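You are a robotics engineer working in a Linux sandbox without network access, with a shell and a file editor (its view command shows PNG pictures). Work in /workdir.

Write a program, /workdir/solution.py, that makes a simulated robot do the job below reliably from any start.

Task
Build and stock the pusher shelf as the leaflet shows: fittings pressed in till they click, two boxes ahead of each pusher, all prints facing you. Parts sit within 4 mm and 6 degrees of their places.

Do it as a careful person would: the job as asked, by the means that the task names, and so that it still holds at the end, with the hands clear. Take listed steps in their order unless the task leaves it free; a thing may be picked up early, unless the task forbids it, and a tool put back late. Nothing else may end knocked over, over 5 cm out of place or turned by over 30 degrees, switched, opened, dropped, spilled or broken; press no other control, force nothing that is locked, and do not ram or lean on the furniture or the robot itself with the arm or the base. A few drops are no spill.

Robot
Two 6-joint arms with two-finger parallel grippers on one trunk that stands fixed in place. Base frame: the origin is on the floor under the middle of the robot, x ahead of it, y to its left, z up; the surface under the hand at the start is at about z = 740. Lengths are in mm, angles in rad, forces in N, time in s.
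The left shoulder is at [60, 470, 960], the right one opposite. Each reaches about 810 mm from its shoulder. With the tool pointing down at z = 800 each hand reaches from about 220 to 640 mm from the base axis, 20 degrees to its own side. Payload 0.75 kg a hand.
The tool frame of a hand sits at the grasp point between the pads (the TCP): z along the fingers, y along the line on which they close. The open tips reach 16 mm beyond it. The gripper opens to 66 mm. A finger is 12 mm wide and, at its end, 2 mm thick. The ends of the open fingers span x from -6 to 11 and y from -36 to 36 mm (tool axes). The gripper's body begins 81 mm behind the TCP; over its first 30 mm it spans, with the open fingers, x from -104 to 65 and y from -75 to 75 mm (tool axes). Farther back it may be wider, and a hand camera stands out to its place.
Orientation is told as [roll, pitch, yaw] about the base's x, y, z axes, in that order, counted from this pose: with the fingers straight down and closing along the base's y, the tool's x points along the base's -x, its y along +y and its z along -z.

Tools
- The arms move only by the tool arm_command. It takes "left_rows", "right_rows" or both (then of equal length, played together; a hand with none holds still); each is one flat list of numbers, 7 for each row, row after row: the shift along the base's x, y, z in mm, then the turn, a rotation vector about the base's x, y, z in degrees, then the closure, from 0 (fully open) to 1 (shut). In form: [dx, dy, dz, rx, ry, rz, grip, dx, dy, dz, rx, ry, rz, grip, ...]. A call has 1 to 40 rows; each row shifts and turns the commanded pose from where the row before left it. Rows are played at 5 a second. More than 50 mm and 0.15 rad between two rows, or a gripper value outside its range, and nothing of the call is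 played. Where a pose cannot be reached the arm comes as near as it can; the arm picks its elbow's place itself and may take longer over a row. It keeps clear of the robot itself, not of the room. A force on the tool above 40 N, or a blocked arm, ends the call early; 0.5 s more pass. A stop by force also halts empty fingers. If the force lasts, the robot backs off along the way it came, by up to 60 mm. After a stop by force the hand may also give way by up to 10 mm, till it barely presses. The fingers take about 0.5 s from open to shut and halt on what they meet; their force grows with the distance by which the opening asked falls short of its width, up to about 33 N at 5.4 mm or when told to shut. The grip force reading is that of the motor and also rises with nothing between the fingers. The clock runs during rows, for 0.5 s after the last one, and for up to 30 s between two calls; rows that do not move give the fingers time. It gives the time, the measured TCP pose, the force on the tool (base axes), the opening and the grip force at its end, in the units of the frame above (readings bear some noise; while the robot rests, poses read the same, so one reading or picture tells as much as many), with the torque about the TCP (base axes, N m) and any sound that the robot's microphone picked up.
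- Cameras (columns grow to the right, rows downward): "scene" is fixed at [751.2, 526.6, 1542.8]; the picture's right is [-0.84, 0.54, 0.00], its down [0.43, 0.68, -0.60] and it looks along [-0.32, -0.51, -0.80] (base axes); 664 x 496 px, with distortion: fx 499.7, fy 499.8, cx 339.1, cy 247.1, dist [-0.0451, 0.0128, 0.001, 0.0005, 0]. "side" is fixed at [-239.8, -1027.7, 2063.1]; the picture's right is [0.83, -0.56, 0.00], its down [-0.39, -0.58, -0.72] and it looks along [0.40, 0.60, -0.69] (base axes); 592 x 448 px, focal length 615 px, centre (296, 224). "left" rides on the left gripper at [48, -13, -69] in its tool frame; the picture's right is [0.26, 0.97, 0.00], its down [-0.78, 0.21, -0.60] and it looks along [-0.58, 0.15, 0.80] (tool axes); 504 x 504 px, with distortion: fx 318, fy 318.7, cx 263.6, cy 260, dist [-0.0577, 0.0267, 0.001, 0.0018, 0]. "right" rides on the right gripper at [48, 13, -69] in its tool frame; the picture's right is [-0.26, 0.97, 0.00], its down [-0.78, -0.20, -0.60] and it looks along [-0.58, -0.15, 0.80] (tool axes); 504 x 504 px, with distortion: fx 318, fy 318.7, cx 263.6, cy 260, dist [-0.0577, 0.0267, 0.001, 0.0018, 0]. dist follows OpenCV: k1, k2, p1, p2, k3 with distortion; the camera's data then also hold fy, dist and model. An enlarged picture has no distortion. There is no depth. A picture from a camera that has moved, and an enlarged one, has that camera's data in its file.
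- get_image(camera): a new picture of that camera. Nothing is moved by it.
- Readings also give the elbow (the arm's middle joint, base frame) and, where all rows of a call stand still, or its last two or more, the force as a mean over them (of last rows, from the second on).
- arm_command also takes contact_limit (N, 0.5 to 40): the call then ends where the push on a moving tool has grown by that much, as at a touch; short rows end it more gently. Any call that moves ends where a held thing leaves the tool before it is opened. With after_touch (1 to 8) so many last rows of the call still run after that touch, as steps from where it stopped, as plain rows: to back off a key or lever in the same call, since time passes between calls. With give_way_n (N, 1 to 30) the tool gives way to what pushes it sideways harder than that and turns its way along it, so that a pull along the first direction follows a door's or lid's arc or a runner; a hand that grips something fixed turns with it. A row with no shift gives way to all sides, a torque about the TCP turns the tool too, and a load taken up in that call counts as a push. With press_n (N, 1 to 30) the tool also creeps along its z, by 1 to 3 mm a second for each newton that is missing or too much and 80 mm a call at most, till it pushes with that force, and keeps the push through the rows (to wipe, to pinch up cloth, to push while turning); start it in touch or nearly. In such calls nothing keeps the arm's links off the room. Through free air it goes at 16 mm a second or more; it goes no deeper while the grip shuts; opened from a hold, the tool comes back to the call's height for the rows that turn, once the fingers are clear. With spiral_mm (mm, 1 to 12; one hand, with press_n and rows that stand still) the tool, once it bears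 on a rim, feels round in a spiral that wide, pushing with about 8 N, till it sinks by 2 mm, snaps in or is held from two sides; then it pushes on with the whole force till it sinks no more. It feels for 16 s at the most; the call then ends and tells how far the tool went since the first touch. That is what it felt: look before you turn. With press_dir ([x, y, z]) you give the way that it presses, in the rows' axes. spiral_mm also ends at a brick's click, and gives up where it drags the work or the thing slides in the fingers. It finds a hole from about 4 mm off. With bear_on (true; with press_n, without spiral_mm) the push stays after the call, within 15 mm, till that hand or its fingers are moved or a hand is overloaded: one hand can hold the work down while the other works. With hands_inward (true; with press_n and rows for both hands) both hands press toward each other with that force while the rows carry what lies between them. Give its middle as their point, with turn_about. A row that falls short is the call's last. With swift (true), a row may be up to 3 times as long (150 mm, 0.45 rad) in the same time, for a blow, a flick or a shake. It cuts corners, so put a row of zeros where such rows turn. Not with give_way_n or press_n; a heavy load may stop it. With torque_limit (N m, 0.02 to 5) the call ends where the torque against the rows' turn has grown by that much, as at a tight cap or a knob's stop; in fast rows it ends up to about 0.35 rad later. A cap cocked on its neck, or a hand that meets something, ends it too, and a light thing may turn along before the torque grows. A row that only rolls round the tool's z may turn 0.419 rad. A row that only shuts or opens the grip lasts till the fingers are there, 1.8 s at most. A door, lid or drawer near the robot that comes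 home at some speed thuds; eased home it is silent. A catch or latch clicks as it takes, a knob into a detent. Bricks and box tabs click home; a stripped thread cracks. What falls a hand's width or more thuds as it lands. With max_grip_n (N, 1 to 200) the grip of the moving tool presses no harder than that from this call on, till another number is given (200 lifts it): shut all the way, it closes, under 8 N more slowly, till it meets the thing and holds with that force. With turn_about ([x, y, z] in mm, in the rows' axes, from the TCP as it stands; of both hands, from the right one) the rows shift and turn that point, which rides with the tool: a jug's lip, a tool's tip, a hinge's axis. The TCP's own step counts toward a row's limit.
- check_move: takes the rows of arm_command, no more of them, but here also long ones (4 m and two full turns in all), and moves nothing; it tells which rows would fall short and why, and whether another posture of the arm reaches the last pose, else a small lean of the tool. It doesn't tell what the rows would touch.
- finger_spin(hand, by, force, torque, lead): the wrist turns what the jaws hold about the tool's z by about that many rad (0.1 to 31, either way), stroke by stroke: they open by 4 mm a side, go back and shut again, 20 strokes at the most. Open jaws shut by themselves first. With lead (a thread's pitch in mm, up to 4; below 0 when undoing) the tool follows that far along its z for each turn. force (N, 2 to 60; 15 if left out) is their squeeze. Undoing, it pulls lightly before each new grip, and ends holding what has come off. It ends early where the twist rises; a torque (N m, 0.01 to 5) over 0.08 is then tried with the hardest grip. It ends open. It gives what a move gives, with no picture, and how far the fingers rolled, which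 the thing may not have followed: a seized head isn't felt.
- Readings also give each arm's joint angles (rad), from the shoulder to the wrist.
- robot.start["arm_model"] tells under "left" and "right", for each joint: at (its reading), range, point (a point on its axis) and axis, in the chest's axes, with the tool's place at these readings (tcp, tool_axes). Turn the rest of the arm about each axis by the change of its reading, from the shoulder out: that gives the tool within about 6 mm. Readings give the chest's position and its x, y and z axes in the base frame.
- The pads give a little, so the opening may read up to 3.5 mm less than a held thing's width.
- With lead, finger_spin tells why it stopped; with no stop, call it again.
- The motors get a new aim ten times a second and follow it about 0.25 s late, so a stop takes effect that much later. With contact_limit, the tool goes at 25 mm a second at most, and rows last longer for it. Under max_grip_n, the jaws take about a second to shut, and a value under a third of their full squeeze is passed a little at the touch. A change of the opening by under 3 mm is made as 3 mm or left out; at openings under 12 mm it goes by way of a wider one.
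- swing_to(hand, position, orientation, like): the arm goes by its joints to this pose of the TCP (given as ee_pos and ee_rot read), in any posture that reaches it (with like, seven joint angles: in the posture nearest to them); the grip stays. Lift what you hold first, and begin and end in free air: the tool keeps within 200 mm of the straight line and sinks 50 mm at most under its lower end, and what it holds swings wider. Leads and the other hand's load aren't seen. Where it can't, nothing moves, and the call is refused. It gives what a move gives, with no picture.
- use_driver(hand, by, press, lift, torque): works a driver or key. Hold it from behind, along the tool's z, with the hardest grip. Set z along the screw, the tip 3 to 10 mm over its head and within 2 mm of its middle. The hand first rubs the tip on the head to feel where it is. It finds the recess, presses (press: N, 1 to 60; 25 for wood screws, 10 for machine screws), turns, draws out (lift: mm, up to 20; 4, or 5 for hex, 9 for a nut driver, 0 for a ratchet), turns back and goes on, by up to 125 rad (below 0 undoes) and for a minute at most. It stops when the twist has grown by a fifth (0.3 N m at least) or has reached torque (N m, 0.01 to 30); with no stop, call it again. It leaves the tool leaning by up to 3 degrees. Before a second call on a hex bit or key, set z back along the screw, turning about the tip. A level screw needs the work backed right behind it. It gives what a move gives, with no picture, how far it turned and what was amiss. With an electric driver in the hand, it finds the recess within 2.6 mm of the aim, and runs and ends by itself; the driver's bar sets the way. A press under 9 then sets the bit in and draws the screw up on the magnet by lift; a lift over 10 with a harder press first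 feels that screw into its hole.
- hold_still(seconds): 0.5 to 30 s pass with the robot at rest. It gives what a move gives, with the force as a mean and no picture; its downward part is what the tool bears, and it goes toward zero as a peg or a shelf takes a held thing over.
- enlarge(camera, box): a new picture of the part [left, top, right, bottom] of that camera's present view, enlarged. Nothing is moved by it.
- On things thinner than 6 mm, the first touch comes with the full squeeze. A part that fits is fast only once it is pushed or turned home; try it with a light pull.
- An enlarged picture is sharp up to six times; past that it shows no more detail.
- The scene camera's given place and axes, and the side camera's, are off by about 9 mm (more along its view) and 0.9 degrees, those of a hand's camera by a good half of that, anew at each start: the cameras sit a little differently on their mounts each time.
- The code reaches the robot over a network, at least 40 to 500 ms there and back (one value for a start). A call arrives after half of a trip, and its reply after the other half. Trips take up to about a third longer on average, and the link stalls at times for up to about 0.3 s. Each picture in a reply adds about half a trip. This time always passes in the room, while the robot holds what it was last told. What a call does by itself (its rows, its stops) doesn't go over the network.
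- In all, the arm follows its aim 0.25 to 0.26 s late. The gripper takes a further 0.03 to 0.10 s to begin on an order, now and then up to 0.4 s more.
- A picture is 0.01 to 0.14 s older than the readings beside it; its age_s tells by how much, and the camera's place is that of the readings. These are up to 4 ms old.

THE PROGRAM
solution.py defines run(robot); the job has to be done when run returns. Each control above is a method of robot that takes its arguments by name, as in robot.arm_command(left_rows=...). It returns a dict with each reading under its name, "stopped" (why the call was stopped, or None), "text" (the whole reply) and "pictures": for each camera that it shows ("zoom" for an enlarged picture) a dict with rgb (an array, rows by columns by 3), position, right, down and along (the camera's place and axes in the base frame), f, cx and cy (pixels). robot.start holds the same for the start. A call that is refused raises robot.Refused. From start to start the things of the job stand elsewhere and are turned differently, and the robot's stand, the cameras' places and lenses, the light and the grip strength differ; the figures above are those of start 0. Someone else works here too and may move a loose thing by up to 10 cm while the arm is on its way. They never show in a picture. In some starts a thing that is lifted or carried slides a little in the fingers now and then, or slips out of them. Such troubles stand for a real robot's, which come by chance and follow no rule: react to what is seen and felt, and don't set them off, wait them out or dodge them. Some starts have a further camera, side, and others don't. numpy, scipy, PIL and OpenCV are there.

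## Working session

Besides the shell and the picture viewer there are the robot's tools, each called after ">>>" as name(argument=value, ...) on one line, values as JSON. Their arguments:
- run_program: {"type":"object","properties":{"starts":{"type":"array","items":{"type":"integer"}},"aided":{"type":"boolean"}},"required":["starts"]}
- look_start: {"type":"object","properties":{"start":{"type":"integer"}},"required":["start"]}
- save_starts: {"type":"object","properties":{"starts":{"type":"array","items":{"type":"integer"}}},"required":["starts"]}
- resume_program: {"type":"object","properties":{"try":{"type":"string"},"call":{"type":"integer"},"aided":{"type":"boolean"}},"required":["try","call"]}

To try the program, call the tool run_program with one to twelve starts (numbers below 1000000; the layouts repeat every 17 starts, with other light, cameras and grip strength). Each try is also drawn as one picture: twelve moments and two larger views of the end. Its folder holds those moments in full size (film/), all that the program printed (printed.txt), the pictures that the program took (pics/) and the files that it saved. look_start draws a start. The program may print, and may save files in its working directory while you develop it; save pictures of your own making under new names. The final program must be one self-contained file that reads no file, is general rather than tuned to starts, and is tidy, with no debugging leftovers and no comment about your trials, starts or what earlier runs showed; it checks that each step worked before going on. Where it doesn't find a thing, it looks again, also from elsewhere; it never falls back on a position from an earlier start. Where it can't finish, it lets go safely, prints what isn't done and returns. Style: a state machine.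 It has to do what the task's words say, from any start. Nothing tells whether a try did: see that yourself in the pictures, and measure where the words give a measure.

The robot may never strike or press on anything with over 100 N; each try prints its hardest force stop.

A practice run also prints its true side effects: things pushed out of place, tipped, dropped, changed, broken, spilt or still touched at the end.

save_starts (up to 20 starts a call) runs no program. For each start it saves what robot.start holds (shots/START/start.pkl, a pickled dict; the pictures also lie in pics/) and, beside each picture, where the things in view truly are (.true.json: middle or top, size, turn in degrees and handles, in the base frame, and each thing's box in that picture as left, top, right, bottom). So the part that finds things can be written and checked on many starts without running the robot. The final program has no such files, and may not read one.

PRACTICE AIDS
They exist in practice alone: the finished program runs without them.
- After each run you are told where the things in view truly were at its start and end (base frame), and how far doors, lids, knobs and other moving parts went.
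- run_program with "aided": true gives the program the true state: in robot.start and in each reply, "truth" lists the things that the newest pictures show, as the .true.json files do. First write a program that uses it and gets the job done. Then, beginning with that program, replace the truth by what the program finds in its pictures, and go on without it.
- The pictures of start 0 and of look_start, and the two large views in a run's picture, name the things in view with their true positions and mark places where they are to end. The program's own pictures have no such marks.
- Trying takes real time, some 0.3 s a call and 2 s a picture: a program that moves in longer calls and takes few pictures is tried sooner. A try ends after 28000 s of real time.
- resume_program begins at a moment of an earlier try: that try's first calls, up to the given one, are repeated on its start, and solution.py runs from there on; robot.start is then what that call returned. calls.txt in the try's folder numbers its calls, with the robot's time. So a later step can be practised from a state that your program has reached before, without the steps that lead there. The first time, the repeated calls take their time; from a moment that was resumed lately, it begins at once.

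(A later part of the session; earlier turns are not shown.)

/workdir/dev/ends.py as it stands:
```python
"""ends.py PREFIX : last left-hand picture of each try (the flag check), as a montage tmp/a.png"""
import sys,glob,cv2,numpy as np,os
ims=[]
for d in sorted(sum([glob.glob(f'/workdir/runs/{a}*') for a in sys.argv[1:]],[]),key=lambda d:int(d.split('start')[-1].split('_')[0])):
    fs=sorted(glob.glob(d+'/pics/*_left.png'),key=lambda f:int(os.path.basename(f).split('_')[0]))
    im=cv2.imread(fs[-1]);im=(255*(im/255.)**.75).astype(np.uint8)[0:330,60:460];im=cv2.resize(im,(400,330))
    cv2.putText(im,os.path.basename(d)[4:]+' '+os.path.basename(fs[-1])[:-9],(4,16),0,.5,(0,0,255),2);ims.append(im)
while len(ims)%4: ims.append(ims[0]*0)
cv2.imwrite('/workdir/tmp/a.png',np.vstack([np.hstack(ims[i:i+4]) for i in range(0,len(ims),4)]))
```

View /workdir/tmp/a.png

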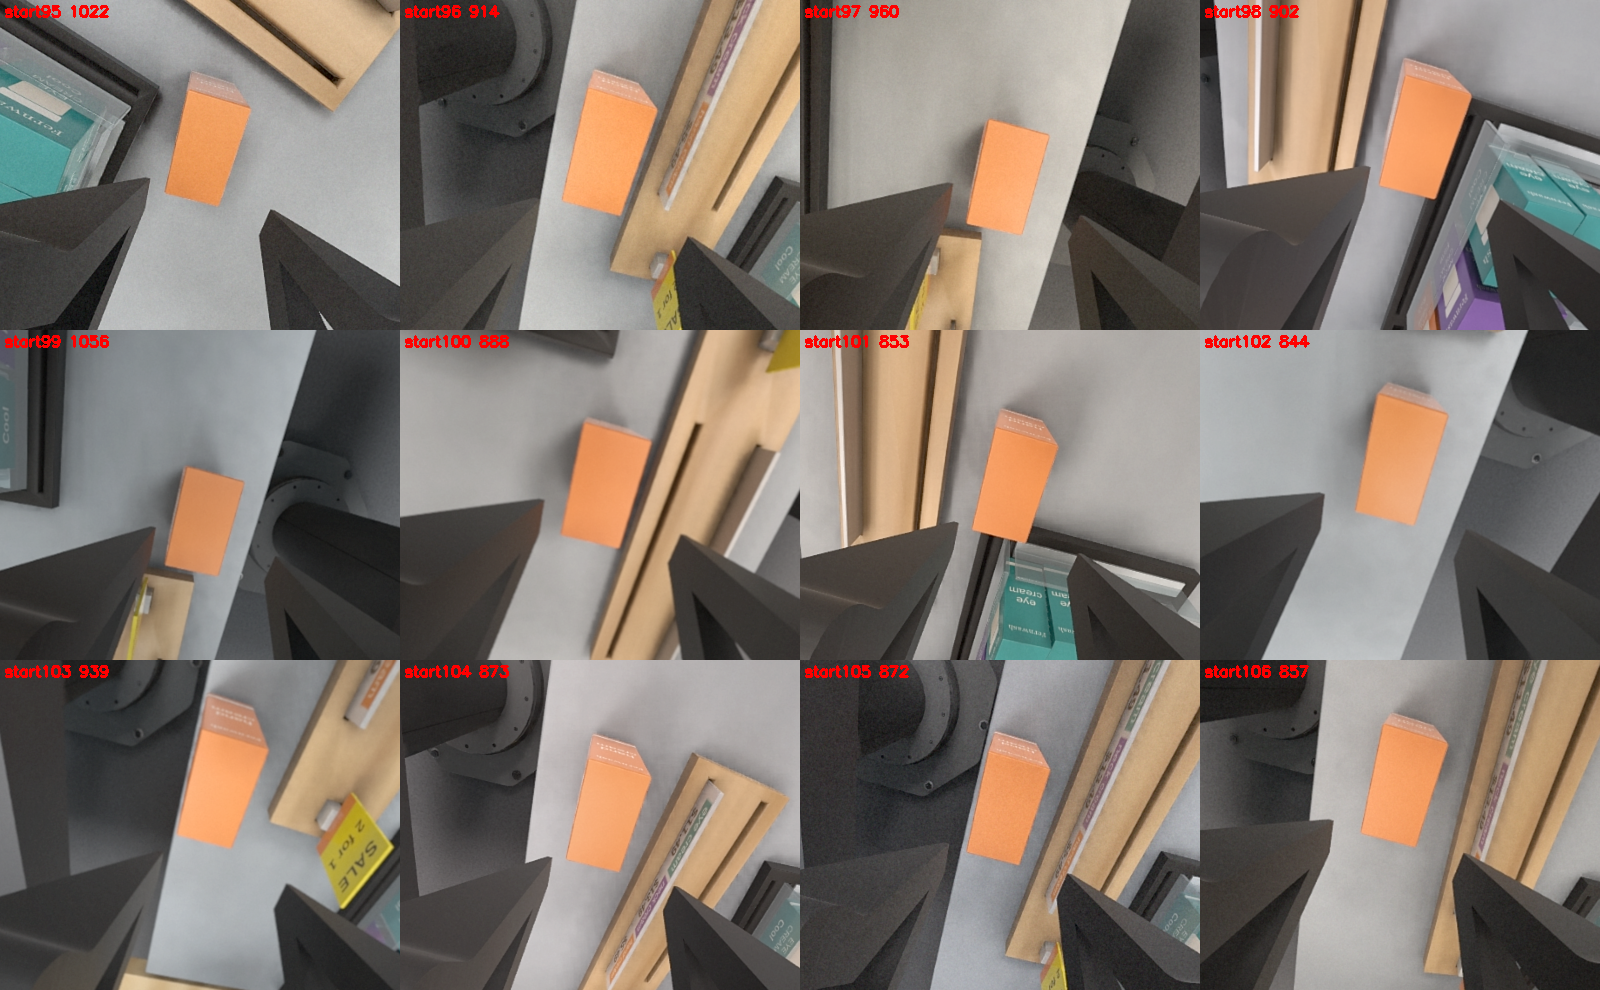

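```bash
cd /workdir; ls runs/053_start99/pics | sort -n | tail -12; tail -5 runs/053_start99/calls.txt; cat src/f_eyes.py
```

```text
1152_right.json
1152_right.png
1155_right.json
1155_right.png
1164_right.json
1164_right.png
1165_zoom.json
1165_zoom.png
1168_right.json
1168_right.png
1169_zoom.json
1169_zoom.png
1112 2046.3 s arm_command
1113 2048.2 s arm_command
1114 2050.0 s arm_command
1115 2054.9 s arm_command
1116 2059.3 s arm_command


# ----------------------------------------------------------------------------------------------- looking

FIXED = np.zeros(6)
ON_TABLE = np.array([4, 4, 0, 0, 0, 0.04])
IN_SLOT = np.array([1.5, 1.5, 1, 0.04, 0.015, 0.015])
BORNE = np.array([6, 6, 3, 0.02, 0.02, 0.12])
PROPPED = np.array([3, 3, 1.5, 0.03, 0.03, 0.04])
ON_DECK = np.array([2.5, 2.5, 2.5, 0.08, 0.04, 0.03])
IN_LANE = np.array([2.5, 0.7, 2.5, 0.012, 0.06, 0.012])
JOINT_DRIFT = np.array([0.003, 0.003, 0.003, 0.006, 0.006, 0.006])
FAR, NEAR = (26, 16, 9, 5, 3), (18, 12, 12, 8, 5, 3, 3)
FOUND, SURE = 0.3, 0.45
# Pale and clear things are easily imagined in other things' edges, so more is asked of them.
LEAST_MERIT = {"track": 0.5, "divider": 0.7, "fence": 0.55, "strip": 0.55}

# Viewpoints of the left arm, mirrored for the right: x, y, azimuth, elevation, distance and roll.
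DECK_VIEWS = ((0, 0, -10, 45, 380, 25), (0, 0, -85, 48, 340, -20), (0, 0, -125, 58, 350, 0), (0, 0, -45, 70, 330, 40))
CLOSE_VIEWS = ((0, 0, -30, 80, 360, 0), (0, 0, 15, 58, 340, 0), (0, 0, -85, 58, 340, 0))
TABLE_VIEWS = ((370, 60, -25, 78, 370, 0), (560, 60, -35, 62, 400, 0), (330, 330, 0, 80, 400, 0), (600, 340, 0, 68, 410, 0),
               (480, 430, -75, 85, 400, 0), (480, 230, -80, 62, 370, 0), (480, 330, 70, 65, 360, 0))
TABLE_REGION = np.array([[190.0, -520.0], [850.0, 580.0]])


class Eyes:
    """Takes pictures with the hand cameras and brings the world up to date from them."""

    def __init__(self, link, world):
        self.link, self.world, self.arms = link, world, world.arms
        self.misses = Counter()

    def look(self, arm, target=None, radius=110.0):
        """A view from where the hand is; with a target, the part around it enlarged."""
        if target is None:
            picture = self.link.call("get_image", camera=arm.side)["pictures"][arm.side]
        else:
            lens = self.link.robot.start["pictures"][arm.side]
            x, y, depth = apply(invert(arm.tool @ arm.mount), target)
            size = min(lens["rgb"].shape[:2])
            half = np.clip(radius * lens["f"] / depth, 45, size / 2)
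            column, row = np.clip(np.array([x, y]) * lens["f"] / depth + [lens["cx"], lens["cy"]], half, size - half)
            box = [int(edge) for edge in (column - half, row - half, column + half, row + half)]
            picture = self.link.call("enlarge", camera=arm.side, box=box)["pictures"]["zoom"]
        view, other = View(picture, arm), self.arms[OTHER[arm.side]]
        view.others = arm_blocks(other.side, other.joints, other.width)
        return view

    def measure(self, views, freedoms, reaches, steady=None):
        """Fits things, each with its freedom, and the drift of the joints, except those of a steady arm.

        Gives the share of each outline that fits.  Nothing is changed if the first thing is not there.
        """
        world, things = self.world, list(freedoms)
        starts = np.array([world.likely_pose(thing) for thing in things])
        pivots = np.array([make_pose(start[:3, :3], TIP) if thing in world.holders
                           else shift(*thing.shape.hull.at(start).corners().mean((0, 1))) for thing, start in zip(things, starts)])
        spreads = np.array([FIXED if side == steady else JOINT_DRIFT for side in self.arms] + list(freedoms.values()))
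        initial = np.array([arm.offsets - arm.usual_offsets for arm in self.arms.values()] + [FIXED] * len(things))
        free = spreads > 0

        def place(values):
            motions = initial.copy()
            motions[free] = values
            for arm, drift in zip(self.arms.values(), motions):
                arm.offsets = arm.usual_offsets + drift
            for view in views:
                arm = self.arms[view.side]
                view.pose = tool_pose(arm.side, view.joints + arm.offsets) @ arm.mount
            world.set_local_poses(dict(zip(things, pivots @ twist(motions[2:]) @ invert(pivots) @ starts)))

        around = [thing for thing in world.things if thing not in freedoms]
        match = fit(views, things, place, spreads[free], reaches, around, initial=initial[free], thorough=True)
        shares = {thing: share(match, index) for index, thing in enumerate(things)}
        if shares[things[0]] < FOUND:
            place(initial[free])
        world.set_local_poses({thing: start for thing, start in zip(things[1:], starts[1:])
                               if shares[thing] < (FOUND if thing in world.holders or thing.base else SURE)})
        return shares

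    def freedom(self, thing):
        """How far a thing may have shifted and turned; the ends of the clear fence are too faint to trust."""
        world = self.world
        trust = np.array([0.4 if thing.kind == "fence" else 1, 1, 1, 1, 1, 1])
        if thing in world.holders:
            _, closing, along = abs(world.local_pose(thing)[:3, :3])
            return trust * np.append(2.5 - 2.1 * closing, 0.027 + 0.053 * closing - 0.015 * along)
        if thing.base is world.stand:
            return trust * IN_SLOT
        if thing.base and thing.kind in BOX_LOOKS:
            return IN_LANE
        return ON_DECK if thing.base else PROPPED if thing.is_propped else ON_TABLE

    def landmarks(self, views, *things):
        """Things, and the others near them that the views show, each with its freedom."""
        hulls = join([thing.hull for thing in things])
        near = [thing for thing in self.world.things if thing.kind != "leaflet" and not (thing.base and thing.kind in BOX_LOOKS)
                and thing not in self.world.holders and thing.hull.gap(hulls, 80) < 80 and any(view.shows(thing.hull.corners()).any() for view in views)]
        return {thing: FIXED if thing.base and thing not in things else self.freedom(thing) for thing in (*things, *near)}

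    def with_riders(self, thing):
        """A thing with a wide freedom, and what it carries."""
        return {thing: 1.5 * self.freedom(thing), **{rider: FIXED for rider in self.world.things if rider.base is thing}}

    def catch(self, views, thing):
        """Tries a thing at several poses near its own, as it may have slid, and keeps the one that fits best."""
        world = self.world
        steady = OTHER[world.holders[thing].side] if thing in world.holders else None
        freedoms = self.with_riders(thing)

        def present():
            return world.local_pose(thing), [arm.offsets for arm in self.arms.values()]

        def restore(pose, offsets):
            for arm, own in zip(self.arms.values(), offsets):
                arm.offsets = own
            world.set_local_poses({thing: pose})

        pose, offsets = best = present()
        guesses = [guess for guess in pose @ shift(*thing.shape.slides.T) if freedoms[thing][Z] or abs(guess - pose)[Z, 3] < 2]
        if steady:
            guesses += list(shift(*TIP) @ turn(Y, np.array([-15, -8, 8, 15]) * DEG) @ shift(*-TIP) @ pose)
        least = FOUND
        for k, guess in enumerate(guesses):
            restore(guess, offsets)
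            found = self.measure(views, freedoms, FAR, steady)[thing] - 0.09 * (k > 0)
            if found > least:
                least, best = found, present()
            if least > 0.8:
                break
        restore(*best)

    def confirm(self, views, *things, afresh=False):
        """Measures things among their neighbours; it is trouble if one is not about where it was."""
        shares = dict.fromkeys(things, 0) if afresh else self.measure(views, self.landmarks(views, *things), NEAR)
        doubtful = [thing for thing in things if shares[thing] < SURE]
        for thing in dict.fromkeys(thing.base if thing.base is self.world.stand else thing for thing in doubtful):
            self.catch(views, thing)
        if doubtful:
            shares = self.measure(views, self.landmarks(views, *things), NEAR)
        for thing in things:
            if shares[thing] < FOUND:
                raise Trouble(f"the {thing.kind} is not where it was")

    # -- finding things

    def find(self, views, wanted, region, toppled=False, propped=False):
        """Searches a region for things that are not known yet, as many of each kind as are wanted.

        The more often a fallen thing was sought in vain, the less is asked of a guess at it.
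        """
        world, wanted = self.world, Counter(wanted)
        chart = Chart([view.without(world.things) for view in views], *region)
        guesses = [guess for kind, count in wanted.items() for guess in
                   candidates(chart, kind, SHAPES[kind].rests[:2 if kind == "divider" else None if toppled else 1], 2 * count + 2)]
        strays = [thing for kind in wanted if propped for thing in Swarm(views, kind, world.things, world.random).search(region.mean(0), 14)]
        guesses += [(merit_of(views, thing, world.things), thing) for thing in strays]
        for merit, thing in sorted(guesses, key=lambda guess: 0.05 * (guess[1] in strays) - guess[0]):
            least = LEAST_MERIT.get(thing.kind, 0.5) * 0.9 * 0.85 ** self.misses[thing.kind] if thing in strays else LEAST_MERIT.get(thing.kind, 0)
            if merit > max(least, FOUND) and wanted[thing.kind] > 0 and world.has_room_for(thing):
                wanted[thing.kind] -= 1
                world.things.append(thing if thing.kind in BOX_LOOKS or thing in strays else polished(chart.views, thing))
        if propped:
            self.misses = Counter({kind: self.misses[kind] + 1 for kind in +wanted})

    def audit(self, views):
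        """Finds deck and stand anew, and forgets the parts on the table that the views show to be gone."""
        world = self.world
        for base in (world.deck, world.stand):
            self.follow(views, base)
        for thing in (thing for thing in world.loose if not thing.base):
            shown = [view for view in best_views(views, thing) if view.shows(thing.hull.corners()).mean() > 0.7]
            if len(shown) > 1 and self.measure(shown, self.landmarks(shown, thing), NEAR)[thing] * (0.5 + likeness(shown, thing)) < SURE:
                world.things.remove(thing)

    def follow(self, views, base):
        """Looks for the deck or the stand at and around its old place; what it carries goes along."""
        world, old = self.world, base.pose
        chart = Chart(views, old[:2, 3] - 240, old[:2, 3] + 240)
        found = [rival.pose for merit, rival in candidates(chart, "slab" if base is world.deck else "stand", [np.eye(4)], 3) if merit > FOUND]
        best, least = old, FOUND
        for k, pose in enumerate([old, *found]):
            world.set_local_poses({base: pose @ turn(Z, np.pi * (pose[:2, X] @ old[:2, X] < 0))})
            shown = [view for view in best_views(views, base) if view.shows(base.hull.corners()).mean() > 0.6]
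            if len(shown) > 1:
                merit = self.measure(shown, self.with_riders(base), FAR)[base] - 0.03 * (k > 0)
                if merit > least:
                    best, least = base.pose, merit
            elif k == 0:
                break
        world.set_local_poses({base: best})

    def find_stand_parts(self, views):
        """Finds which way round the stand is, by its flag, and what it holds."""
        stand = self.world.stand

        def yellowness(pose):
            card = apply(pose @ IN_STAND["flag"], [(x, 0, z) for x in (-12, 0, 12) for z in (35, 55, 75)])
            return sum((view.shows(card) & hues(view.image)["yellow"][tuple(view.project(card).astype(int).clip(0, 500).T[::-1])]).sum()
                       for view in views)

        stand.pose = max((stand.pose, stand.pose @ turn(Z, np.pi)), key=yellowness)
        self.world.expect_in_stand(IN_STAND)

    def find_leaflet(self, views):
        """The leaflet's board stands behind the deck; if it is not seen, it is taken to be right behind it."""
        world = self.world
        back, (x, y) = world.deck.hull.corners()[..., X].max(), world.deck.pose[:2, 3]
        chart = Chart([view.without(world.things) for view in views], (x + 60, y - 200), (x + 330, y + 200))
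        boards = [Thing("leaflet", on_table(*pose[:2, 3], FACING_ROBOT + wrap(2 * (yaw_of(pose) - FACING_ROBOT)) / 2))
                  for pose in chart.search("leaflet", np.eye(4), 4)]
        guesses = [(share(settle(best_views(views, board, 5), board, reaches=(20, 12, 7, 4, 3))), board) for board in boards]
        guesses = [(found, board) for found, board in guesses if found > 0.45 and board.pose[X, 3] > back]
        world.things.append(max(guesses, key=lambda guess: guess[0])[1] if guesses
                            else Thing("leaflet", on_table(back + 50, y, FACING_ROBOT)))

    def recalibrate(self, views):
        """Calibrates the arms on the things that show best."""
        things = [thing for thing in self.world.things if thing.kind in ("deck", "stand", *BOX_LOOKS)]
        fit(views, things, *calibration(self.arms, views, things, 0.5), (8, 5, 3, 3))
        for arm in self.arms.values():
            arm.usual_offsets = arm.offsets
```

```bash
cd /workdir; export OMP_NUM_THREADS=1 OPENBLAS_NUM_THREADS=1; sed -i 's/\*_left.png/*_zoom.png/; s/\[0:330,60:460\]//; s/(400,330)/(400,400)/' dev/ends.py; python3 dev/ends.py 053; cat dev/brief.py; grep -n -i "trouble\|stopped" runs/053_start99/log.txt | cut -c1-200
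```

```text
import sys,re
# brief.py RUN [from call] [to call] [level]
import glob
d=sorted(glob.glob(f'/workdir/runs/*{sys.argv[1]}'))[-1];a=int(sys.argv[2]) if len(sys.argv)>2 else 0;b=int(sys.argv[3]) if len(sys.argv)>3 else 1e9;lv=int(sys.argv[4]) if len(sys.argv)>4 else 0
n=0;out=''
sq=lambda s:re.sub(r'\[ ','[',re.sub(r' +',' ',s.strip())).replace('-0. ','0 ').replace('. ',' ').replace('.]',']').replace(' ]',']')
for l in open(d+'/log.txt'):
    m=re.match(r'\[(\d+) t=|.*? (\d+) (measure|home_in|push|ease|take)',l)
    if m: n=int(m.group(1) or m.group(2))
    if not a<=n<=b: continue
    if l[0]=='[':
        w=l.split()
        if w[2] in('choose','step_done'): continue
        out+=('\n'+sq(re.sub(r'at \[.*?\] legs ','',l)).replace("'",'') if w[2]=='reach' else '\n'*(lv>0)+' %s:%s'%(w[0][1:],w[2]))
    elif 'TROUBLE in sight' in l: pass
    elif 'TROUBLE' in l: out+=' !!'+sq(l)[11:70]
    elif 'heard' in l: out+=' '+l.split()[-1].upper()
    elif l.startswith(('END','Trace','  File')) or 'Error' in l: out+='\n'+l.strip()
    elif lv>=1:
        if 'sight' in l: out+=' S'+sq(l)[6:]
        elif ' home_in' in l: out+=' h'+l.split()[2]+(sq(l[l.index('['):]) if lv>1 else '')
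        elif ' push' in l: out+=' P%.0f@%.1f'%(float(l.split(']')[0].split()[-1]),float(l.replace(']','').split()[-1])-740)
        elif ' take' in l: out+=' '+sq(l)
        elif lv>=2 and 'measure' in l: out+='\n   '+sq(l)[:200]
print(out)
496:  TROUBLE in stock the right arm was stopped: stopped in row 8 (right hand): the force on the tool passed its limit at 40 N (the readings are from after the stop); the commanded pose is now the me
559:  TROUBLE in pick the right hand has missed the orange
```

View /workdir/tmp/a.png

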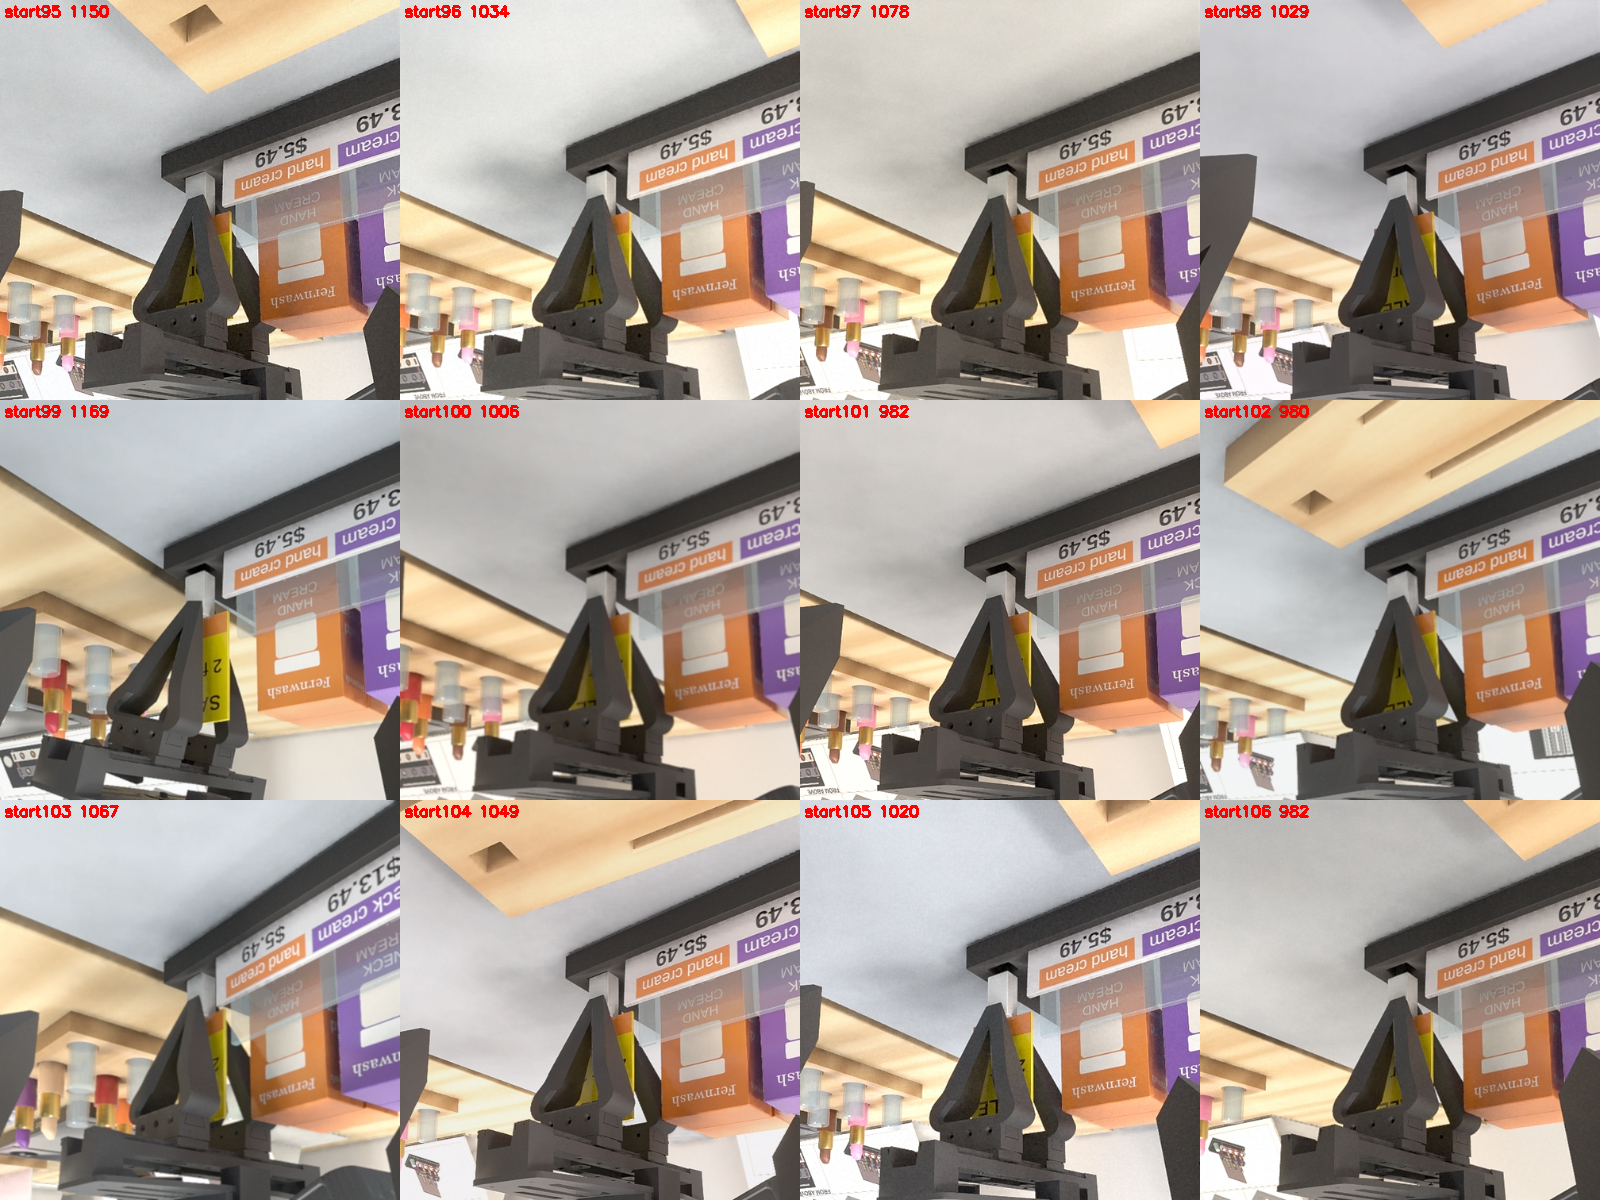

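```bash
cd /workdir; export OMP_NUM_THREADS=1 OPENBLAS_NUM_THREADS=1; for r in runs/053_*; do echo -n "$(basename $r) snaps $(python3 dev/brief.py $(basename $r) | grep -o SNAP | wc -l) : "; python3 dev/brief.py $(basename $r) | tail -3 | tr '\n' ' ' | cut -c1-330; echo; done; sed -n 478,562p runs/053_start99/log.txt | cut -c1-220
```

```text
053_start100 snaps 9 : [873 t=1527] reach strip price strip score 26 [(right, 3, 15)] 885:pick 887:insert 891:fit_in 908:check 913:press_home 922:check [927 t=1629] reach flag flag score 27 [(right, 10, 0)] 935:pick 937:insert 941:fit_in SNAP 954:park 956:report END 956 1684.6 cpu 220 MB 534 

053_start101 snaps 9 : [845 t=1477] reach strip price strip score 29 [(right, 3, 8)] 856:pick 858:insert 862:fit_in 884:check 889:press_home 898:check [903 t=1580] reach flag flag score 27 [(right, 10, 0)] 911:pick 913:insert 917:fit_in SNAP 929:park 931:report END 931 1633.8 cpu 198 MB 452 

053_start102 snaps 9 : [838 t=1620] reach strip price strip score 33 [(right, 3, 0)] 847:pick 849:insert 853:fit_in 876:check 881:press_home 890:check [895 t=1728] reach flag flag score 27 [(right, 10, 0)] 902:pick 904:insert 908:fit_in SNAP 930:park 932:report END 932 1790.3 cpu 237 MB 611 

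053_start103 snaps 9 : [918 t=1696] reach strip price strip score 17 [(right, 3, 30)] 926:pick 928:insert 932:fit_in 967:check [972 t=1774] reach flag flag score 25 [(right, 10, 0)] 980:pick 982:insert 986:fit_in SNAP 1015:park 1017:report END 1017 1855.9 cpu 304 MB 591 

053_start104 snaps 9 : [857 t=1514] reach strip price strip score 33 [(right, 3, 0)] 866:pick 868:insert 872:fit_in 944:check 949:press_home 958:check [963 t=1679] reach flag flag score 27 [(right, 10, 0)] 972:pick 974:insert 978:fit_in SNAP 996:park 998:report END 998 1744.6 cpu 229 MB 684 

053_start105 snaps 9 : [859 t=1439] reach strip price strip score 30 [(right, 3, 8)] 867:pick 869:insert 873:fit_in 909:check 914:press_home 923:check [928 t=1554] reach flag flag score 27 [(right, 10, 0)] 940:pick 942:insert 946:fit_in SNAP 969:park 971:report END 971 1622.2 cpu 209 MB 620 

053_start106 snaps 9 : [838 t=1824] reach strip price strip score 32 [(right, 3, 0)] 846:pick 848:insert 852:fit_in 889:check [894 t=1939] reach flag flag score 27 [(right, 10, 0)] 901:pick 903:insert 907:fit_in SNAP 927:park 929:report END 929 2011.5 cpu 216 MB 626 

053_start95 snaps 9 : [1009 t=1606] reach strip price strip score 32 [(right, 3, 0)] 1020:pick 1022:insert 1026:fit_in 1057:check [1062 t=1678] reach flag flag score 27 [(right, 10, 0)] 1069:pick 1071:insert 1075:fit_in 1091:press_home SNAP 1100:park 1102:report END 1102 1742.5 cpu 252 MB 696 

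053_start96 snaps 9 : [903 t=1507] reach strip price strip score 27 [(right, 3, 15)] 911:pick 913:insert 917:fit_in 951:check [956 t=1585] reach flag flag score 27 [(right, 10, 0)] 963:pick 965:insert 969:fit_in SNAP 982:park 984:report END 984 1635.4 cpu 224 MB 639 

053_start97 snaps 9 : [943 t=1819] reach strip price strip score 25 [(right, 3, 15)] 953:pick 955:insert 959:fit_in 971:check 976:press_home 984:check [989 t=1916] reach flag flag score 27 [(right, 10, 0)] 998:pick 1000:insert 1004:fit_in SNAP 1025:park 1027:report END 1027 1986.6 cpu 250 MB 710 

053_start98 snaps 9 : [889 t=1863] reach strip price strip score 32 [(right, 3, 8)] 898:pick 900:insert 904:fit_in 921:check 926:press_home 934:check [939 t=1964] reach flag flag score 27 [(right, 10, 0)] 947:pick 949:insert 953:fit_in SNAP 980:park 982:report END 982 2047.1 cpu 260 MB 709 

053_start99 snaps 9 : [1036 t=1904] reach strip price strip score 16 [(right, 3, 23)] 1044:pick 1046:insert 1050:fit_in 1067:check 1072:press_home 1080:check [1085 t=1996] reach flag flag score 24 [(right, 10, 15)] 1095:pick 1097:insert 1101:fit_in SNAP 1114:park 1116:report END 1116 2059.3 cpu 279 MB 662 

      try 41 [-0.1  1.8  0. ]      try 34 [ 1.4 -0.3  0. ]      try 32 [ 2.9 -8.   0. ]      try 32 [1.9 5.4 0. ]      try 38 [-2.9 14.   0. ]      try 25 [0. 0. 0.]      try 24 [0. 0. 0.]      try 31 [11.4  3.   0. ]   
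      sight [ 0.9  4.4 53.5  0.1  0.   0.3]
    772 ease F [ 1.1 -0.9 14.9] tip [ 487.5 -136.3  878.7]
    772 home_in 2 moves left [-0.8 -0.8 -7.6]
    782 ease F [-0.9  1.8 14.5] tip [ 485.6 -136.5  878.1]
    782 home_in 7 moves left [ 1.3 -3.2 -7. ]
    784 measure de43 pu76 or20 fe69 di43 di63 di61 di66 tr64 tr63 tr72 d=[0.6 0.6 0.  0.  0.  0.1] drift [ 2 -1  1  2  7  3] [1 1 1 6 1 3] hand [ 0.1 -0.2 -0.5  0.3 -2.3 -0.1] 1.1s
      try 42 [-0.2  1.4  0. ]      try 34 [ 1.  -0.8  0. ]      try 32 [ 2.7 -8.2  0. ]      try 32 [1.7 5.3 0. ]      try 38 [-4.3 12.3  0. ]      try 26 [0. 0. 0.]      try 24 [0. 0. 0.]      try 30 [11.2  1.6  0. ]   
      sight [-0.8  4.3 53.4  0.5  0.5  0.4]
    787 ease F [-2.8  1.8 16.8] tip [ 486.4 -138.2  878.2]
    787 home_in 2 moves left [ 1.  -0.6 -7.6]
    797 ease F [-1.  -1.7 18.1] tip [ 488.9 -137.   877.8]
    797 home_in 7 moves left [-2.   3.4 -7.2]
    799 measure de42 pu76 or21 fe67 di42 di63 di65 di65 tr63 tr61 tr74 d=[-0.5 -0.3  0.   0.   0.  -0.1] drift [2 0 1 1 8 3] [1 1 1 6 3 3] hand [ 0.1 -0.2 -0.9  0.4 -2.1 -0.2] 1.3s
      try 41 [-0.2  1.4  0. ]      try 34 [ 1.2 -0.6  0. ]      try 31 [ 3.2 -7.8  0. ]      try 31 [2.1 5.7 0. ]      try 37 [-3.1 13.2  0. ]      try 26 [0. 0. 0.]      try 24 [0. 0. 0.]      try 31 [11.6  2.6  0. ]   
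      sight [ 0.9  7.2 53.2 -0.1 -0.1 -0.2]
    807 ease F [ 0.9 -2.4 21.6] tip [ 487.8 -134.9  877.3]
    807 home_in 7 moves left [-1.6  0.3 -7.2]
  TROUBLE in stock the right arm was stopped: stopped in row 8 (right hand): the force on the tool passed its limit at 40 N (the readings are from after the stop); the commanded pose is now the measured one
[808 t=1478] recover 
[809 t=1480] insert 
      try 46 [-0.1  1.   0. ]      try 34 [0.9 0.8 0. ]      try 31 [ 1.9 -7.   0. ]      try 46 [  0.9 -12.6   0. ]      try 47 [-1.  14.6  0. ]      try 33 [ 1.2 -5.5  0. ]      try 27 [0. 0. 0.]      try 47 [12.6  1.6
[814 t=1489] stock 
    816 home_in 1 moves left [ 0.6  0.9 -1.3]
    818 measure de47 pu75 or30 fe51 di58 di72 di77 di49 tr59 tr77 tr0 d=[1.8 3.5 0.  0.  0.  0. ] drift [ 3  0  1 -1  0 -1] [-2  2  1  5  1  4] hand [ 1.5  0.1 -2.4  1.1 -5.8  0.2] 1.0s
      sight [  2.  -32.8  48.2  -0.1  -1.1   0.1]
    820 home_in 2 moves left [-0.3  0.7 -1.2]
    822 home_in 1 moves left [ 0.5 -1.  -1.3]
    824 measure de46 pu69 or19 fe69 di68 di70 di65 di61 tr63 tr60 tr69 d=[-0.9 -1.4  0.   0.   0.  -0.1] drift [ 2  0  0 -1  6  4] [0 2 1 5 1 4] hand [ 0.  -0.1 -1.9  0.5 -4.8 -0.1] 1.1s
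      sight [-1.1  5.4 46.4  0.3  1.   0.1]
[828 t=1518] check 
    833 measure de51 pu66 or19 fe59 di59 di72 di69 di66 tr63 tr62 tr60 d=[ 1.5  0.8  0.   0.   0.  -0.2] drift [0 1 2 3 0 1] [0 2 1 3 1 0] 1.3s
      sight [-0.9  0.3  0.3  0.1 -0.3 -0.4]
[833 t=1526] step_done 
[833 t=1526] choose 
[833 t=1526] reach purple None score 24 at [396.  413.5 781. ] legs [('left', 28, 15)]
      try 79 [ 1.8 -1.8  0. ]    836 measure pu79 d=[ 0.1 -0.1  0.   0.   0.   0. ] drift [ 0 -1 -1  2 -5  0] 0.0s
    839 measure pu74 d=[-2.2  1.9  0.   0.   0.  -0.7] drift [ 0  2  1 -3  4  0] 0.0s
    839 home_in 0 moves left [-0.  -0.5 -1.2]
    840 home_in 0 moves left [ 0.3 -0.3  0. ]
[840 t=1542] pick 
    841 take width 26.2 tip [395.5 414.1 805.7]
[842 t=1545] set_down 
    845 home_in 0 moves left [ 1.1 -1.1  1.4]
    847 ease F [-0.9  1.6  0.6] tip [367.6 -61.4 807.9]
      try 71 [-0.4  1.1  0. ]    850 measure pu70 de47 st27 or23 fe32 fl64 d=[-1.7  1.7  0.   0.   0.  -0.3] drift [ 1  3  2 -1  6 -2] 0.2s
[850 t=1563] choose 
[850 t=1563] reach purple second purple box score 35 at [365.4 -58.  781. ] legs [('right', 28, 0)]
      try 63 [ 1.2 -2.9  0. ]    854 measure pu62 de37 st59 or29 fe42 fl0 d=[-1.4  0.4  0.   0.   0.   0.1] drift [3 2 1 2 2 1] 0.1s
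    857 measure pu72 de35 st70 or27 fe26 fl0 d=[-0.3  0.6  0.   0.   0.   0.1] drift [2 3 2 4 1 0] 0.1s
    857 home_in 0 moves left [-0.9  0.4 -0.6]
    859 home_in 1 moves left [ 0.4 -0.4  0.5]
[859 t=1579] pick 
    860 take width 26.2 tip [364.1 -59.6 804.4]
[861 t=1582] insert 
      try 50 [ 2.4 -3.1  0. ]      try 29 [0. 0. 0.]      try 23 [0. 0. 0.]      try 50 [  3.1 -16.8   0. ]      try 51 [ 1.6 10.5  0. ]      try 28 [0. 0. 0.]      try 23 [0. 0. 0.]      try 51 [15.1 -2.6  0. ]      try
[866 t=1590] stock 
    868 home_in 1 moves left [1.8 1.2 1.3]
    870 measure de55 pu79 or16 fe66 di60 di56 di57 di45 tr54 tr69 tr0 d=[0.1 3.  0.  0.  0.  0.1] drift [ 2  0  1 -3  2 -1] [1 2 1 5 0 0] hand [-1.   0.1  0.5 -0.4 -0.2 -0.1] 0.6s
      sight [  2.2 -40.8  44.4  -0.6  -0.2   0.1]
    872 home_in 2 moves left [-0.3 -0.3  1.5]
    875 home_in 2 moves left [ 1.2 -0.9  1.4]
    877 measure de44 pu77 or18 fe57 di64 di64 di59 di55 tr53 tr62 tr53 d=[-1.  -0.3  0.   0.   0.  -0.2] drift [2 0 0 0 7 2] [3 2 1 6 1 0] hand [-0.7  0.2  0.1 -0.8  0.2 -0.5] 0.8s
      try 44 [-0.3  1.   0. ]      try 29 [0. 0. 0.]      try 29 [0. 0. 0.]      try 32 [-0.2  5.6  0. ]      try 35 [-2.   2.1  0. ]      try 21 [0. 0. 0.]      try 21 [0. 0. 0.]      try 44 [12.4  1.7  0. ]      try 44
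      sight [-1.7  4.1 44.8 -0.1  0.1  0.4]
    878 home_in 1 moves left [0.4 0.2 0.1]
[882 t=1622] press_home 
    885 home_in 0 moves left [-0.5  0.4 -0.4]
    887 push F [2.  0.8 9.8] tip [ 482.2 -136.6  843.1]
    888 ease F [1.6 2.4 0.8] tip [ 482.4 -136.5  843.9]
[889 t=1634] check 
    894 measure de52 pu64 or20 fe62 di60 di72 di60 di66 tr51 tr60 tr54 d=[ 1.7  1.2  0.   0.   0.  -0. ] drift [ 1  2  2  1 -1  1] [0 3 1 1 1 2] 1.0s
      sight [-0.8  0.   0.  -0.  -0.4 -0. ]
[894 t=1642] step_done 
[894 t=1642] choose 
[894 t=1642] reach orange first orange box score 35 at [ 420.5 -152.8  781. ] legs [('right', 28, 0)]
      try 42 [-6.4  2.6  0. ]    898 measure or42 de48 fe54 di25 di46 di62 di25 tr0 tr59 tr0 d=[-1.9 -1.3  0.   0.   0.   0.3] drift [ 0  0  0 -3  6  0] 0.3s
    901 measure or47 de44 fe53 di42 di68 di0 tr0 tr58 tr0 d=[-4.1 -2.3  0.   0.   0.   2.4] drift [-1  1  1 -3  2  1] 0.2s
    902 home_in 1 moves left [-0.2 -0.2  0. ]
    903 home_in 0 moves left [-0.5 -0.6 -0.1]
[903 t=1658] pick 
  TROUBLE in pick the right hand has missed the orange
[904 t=1660] recover 
[906 t=1663] search 
      try 53 [-1.2  1.1  0. ][914 t=1678] choose 
```

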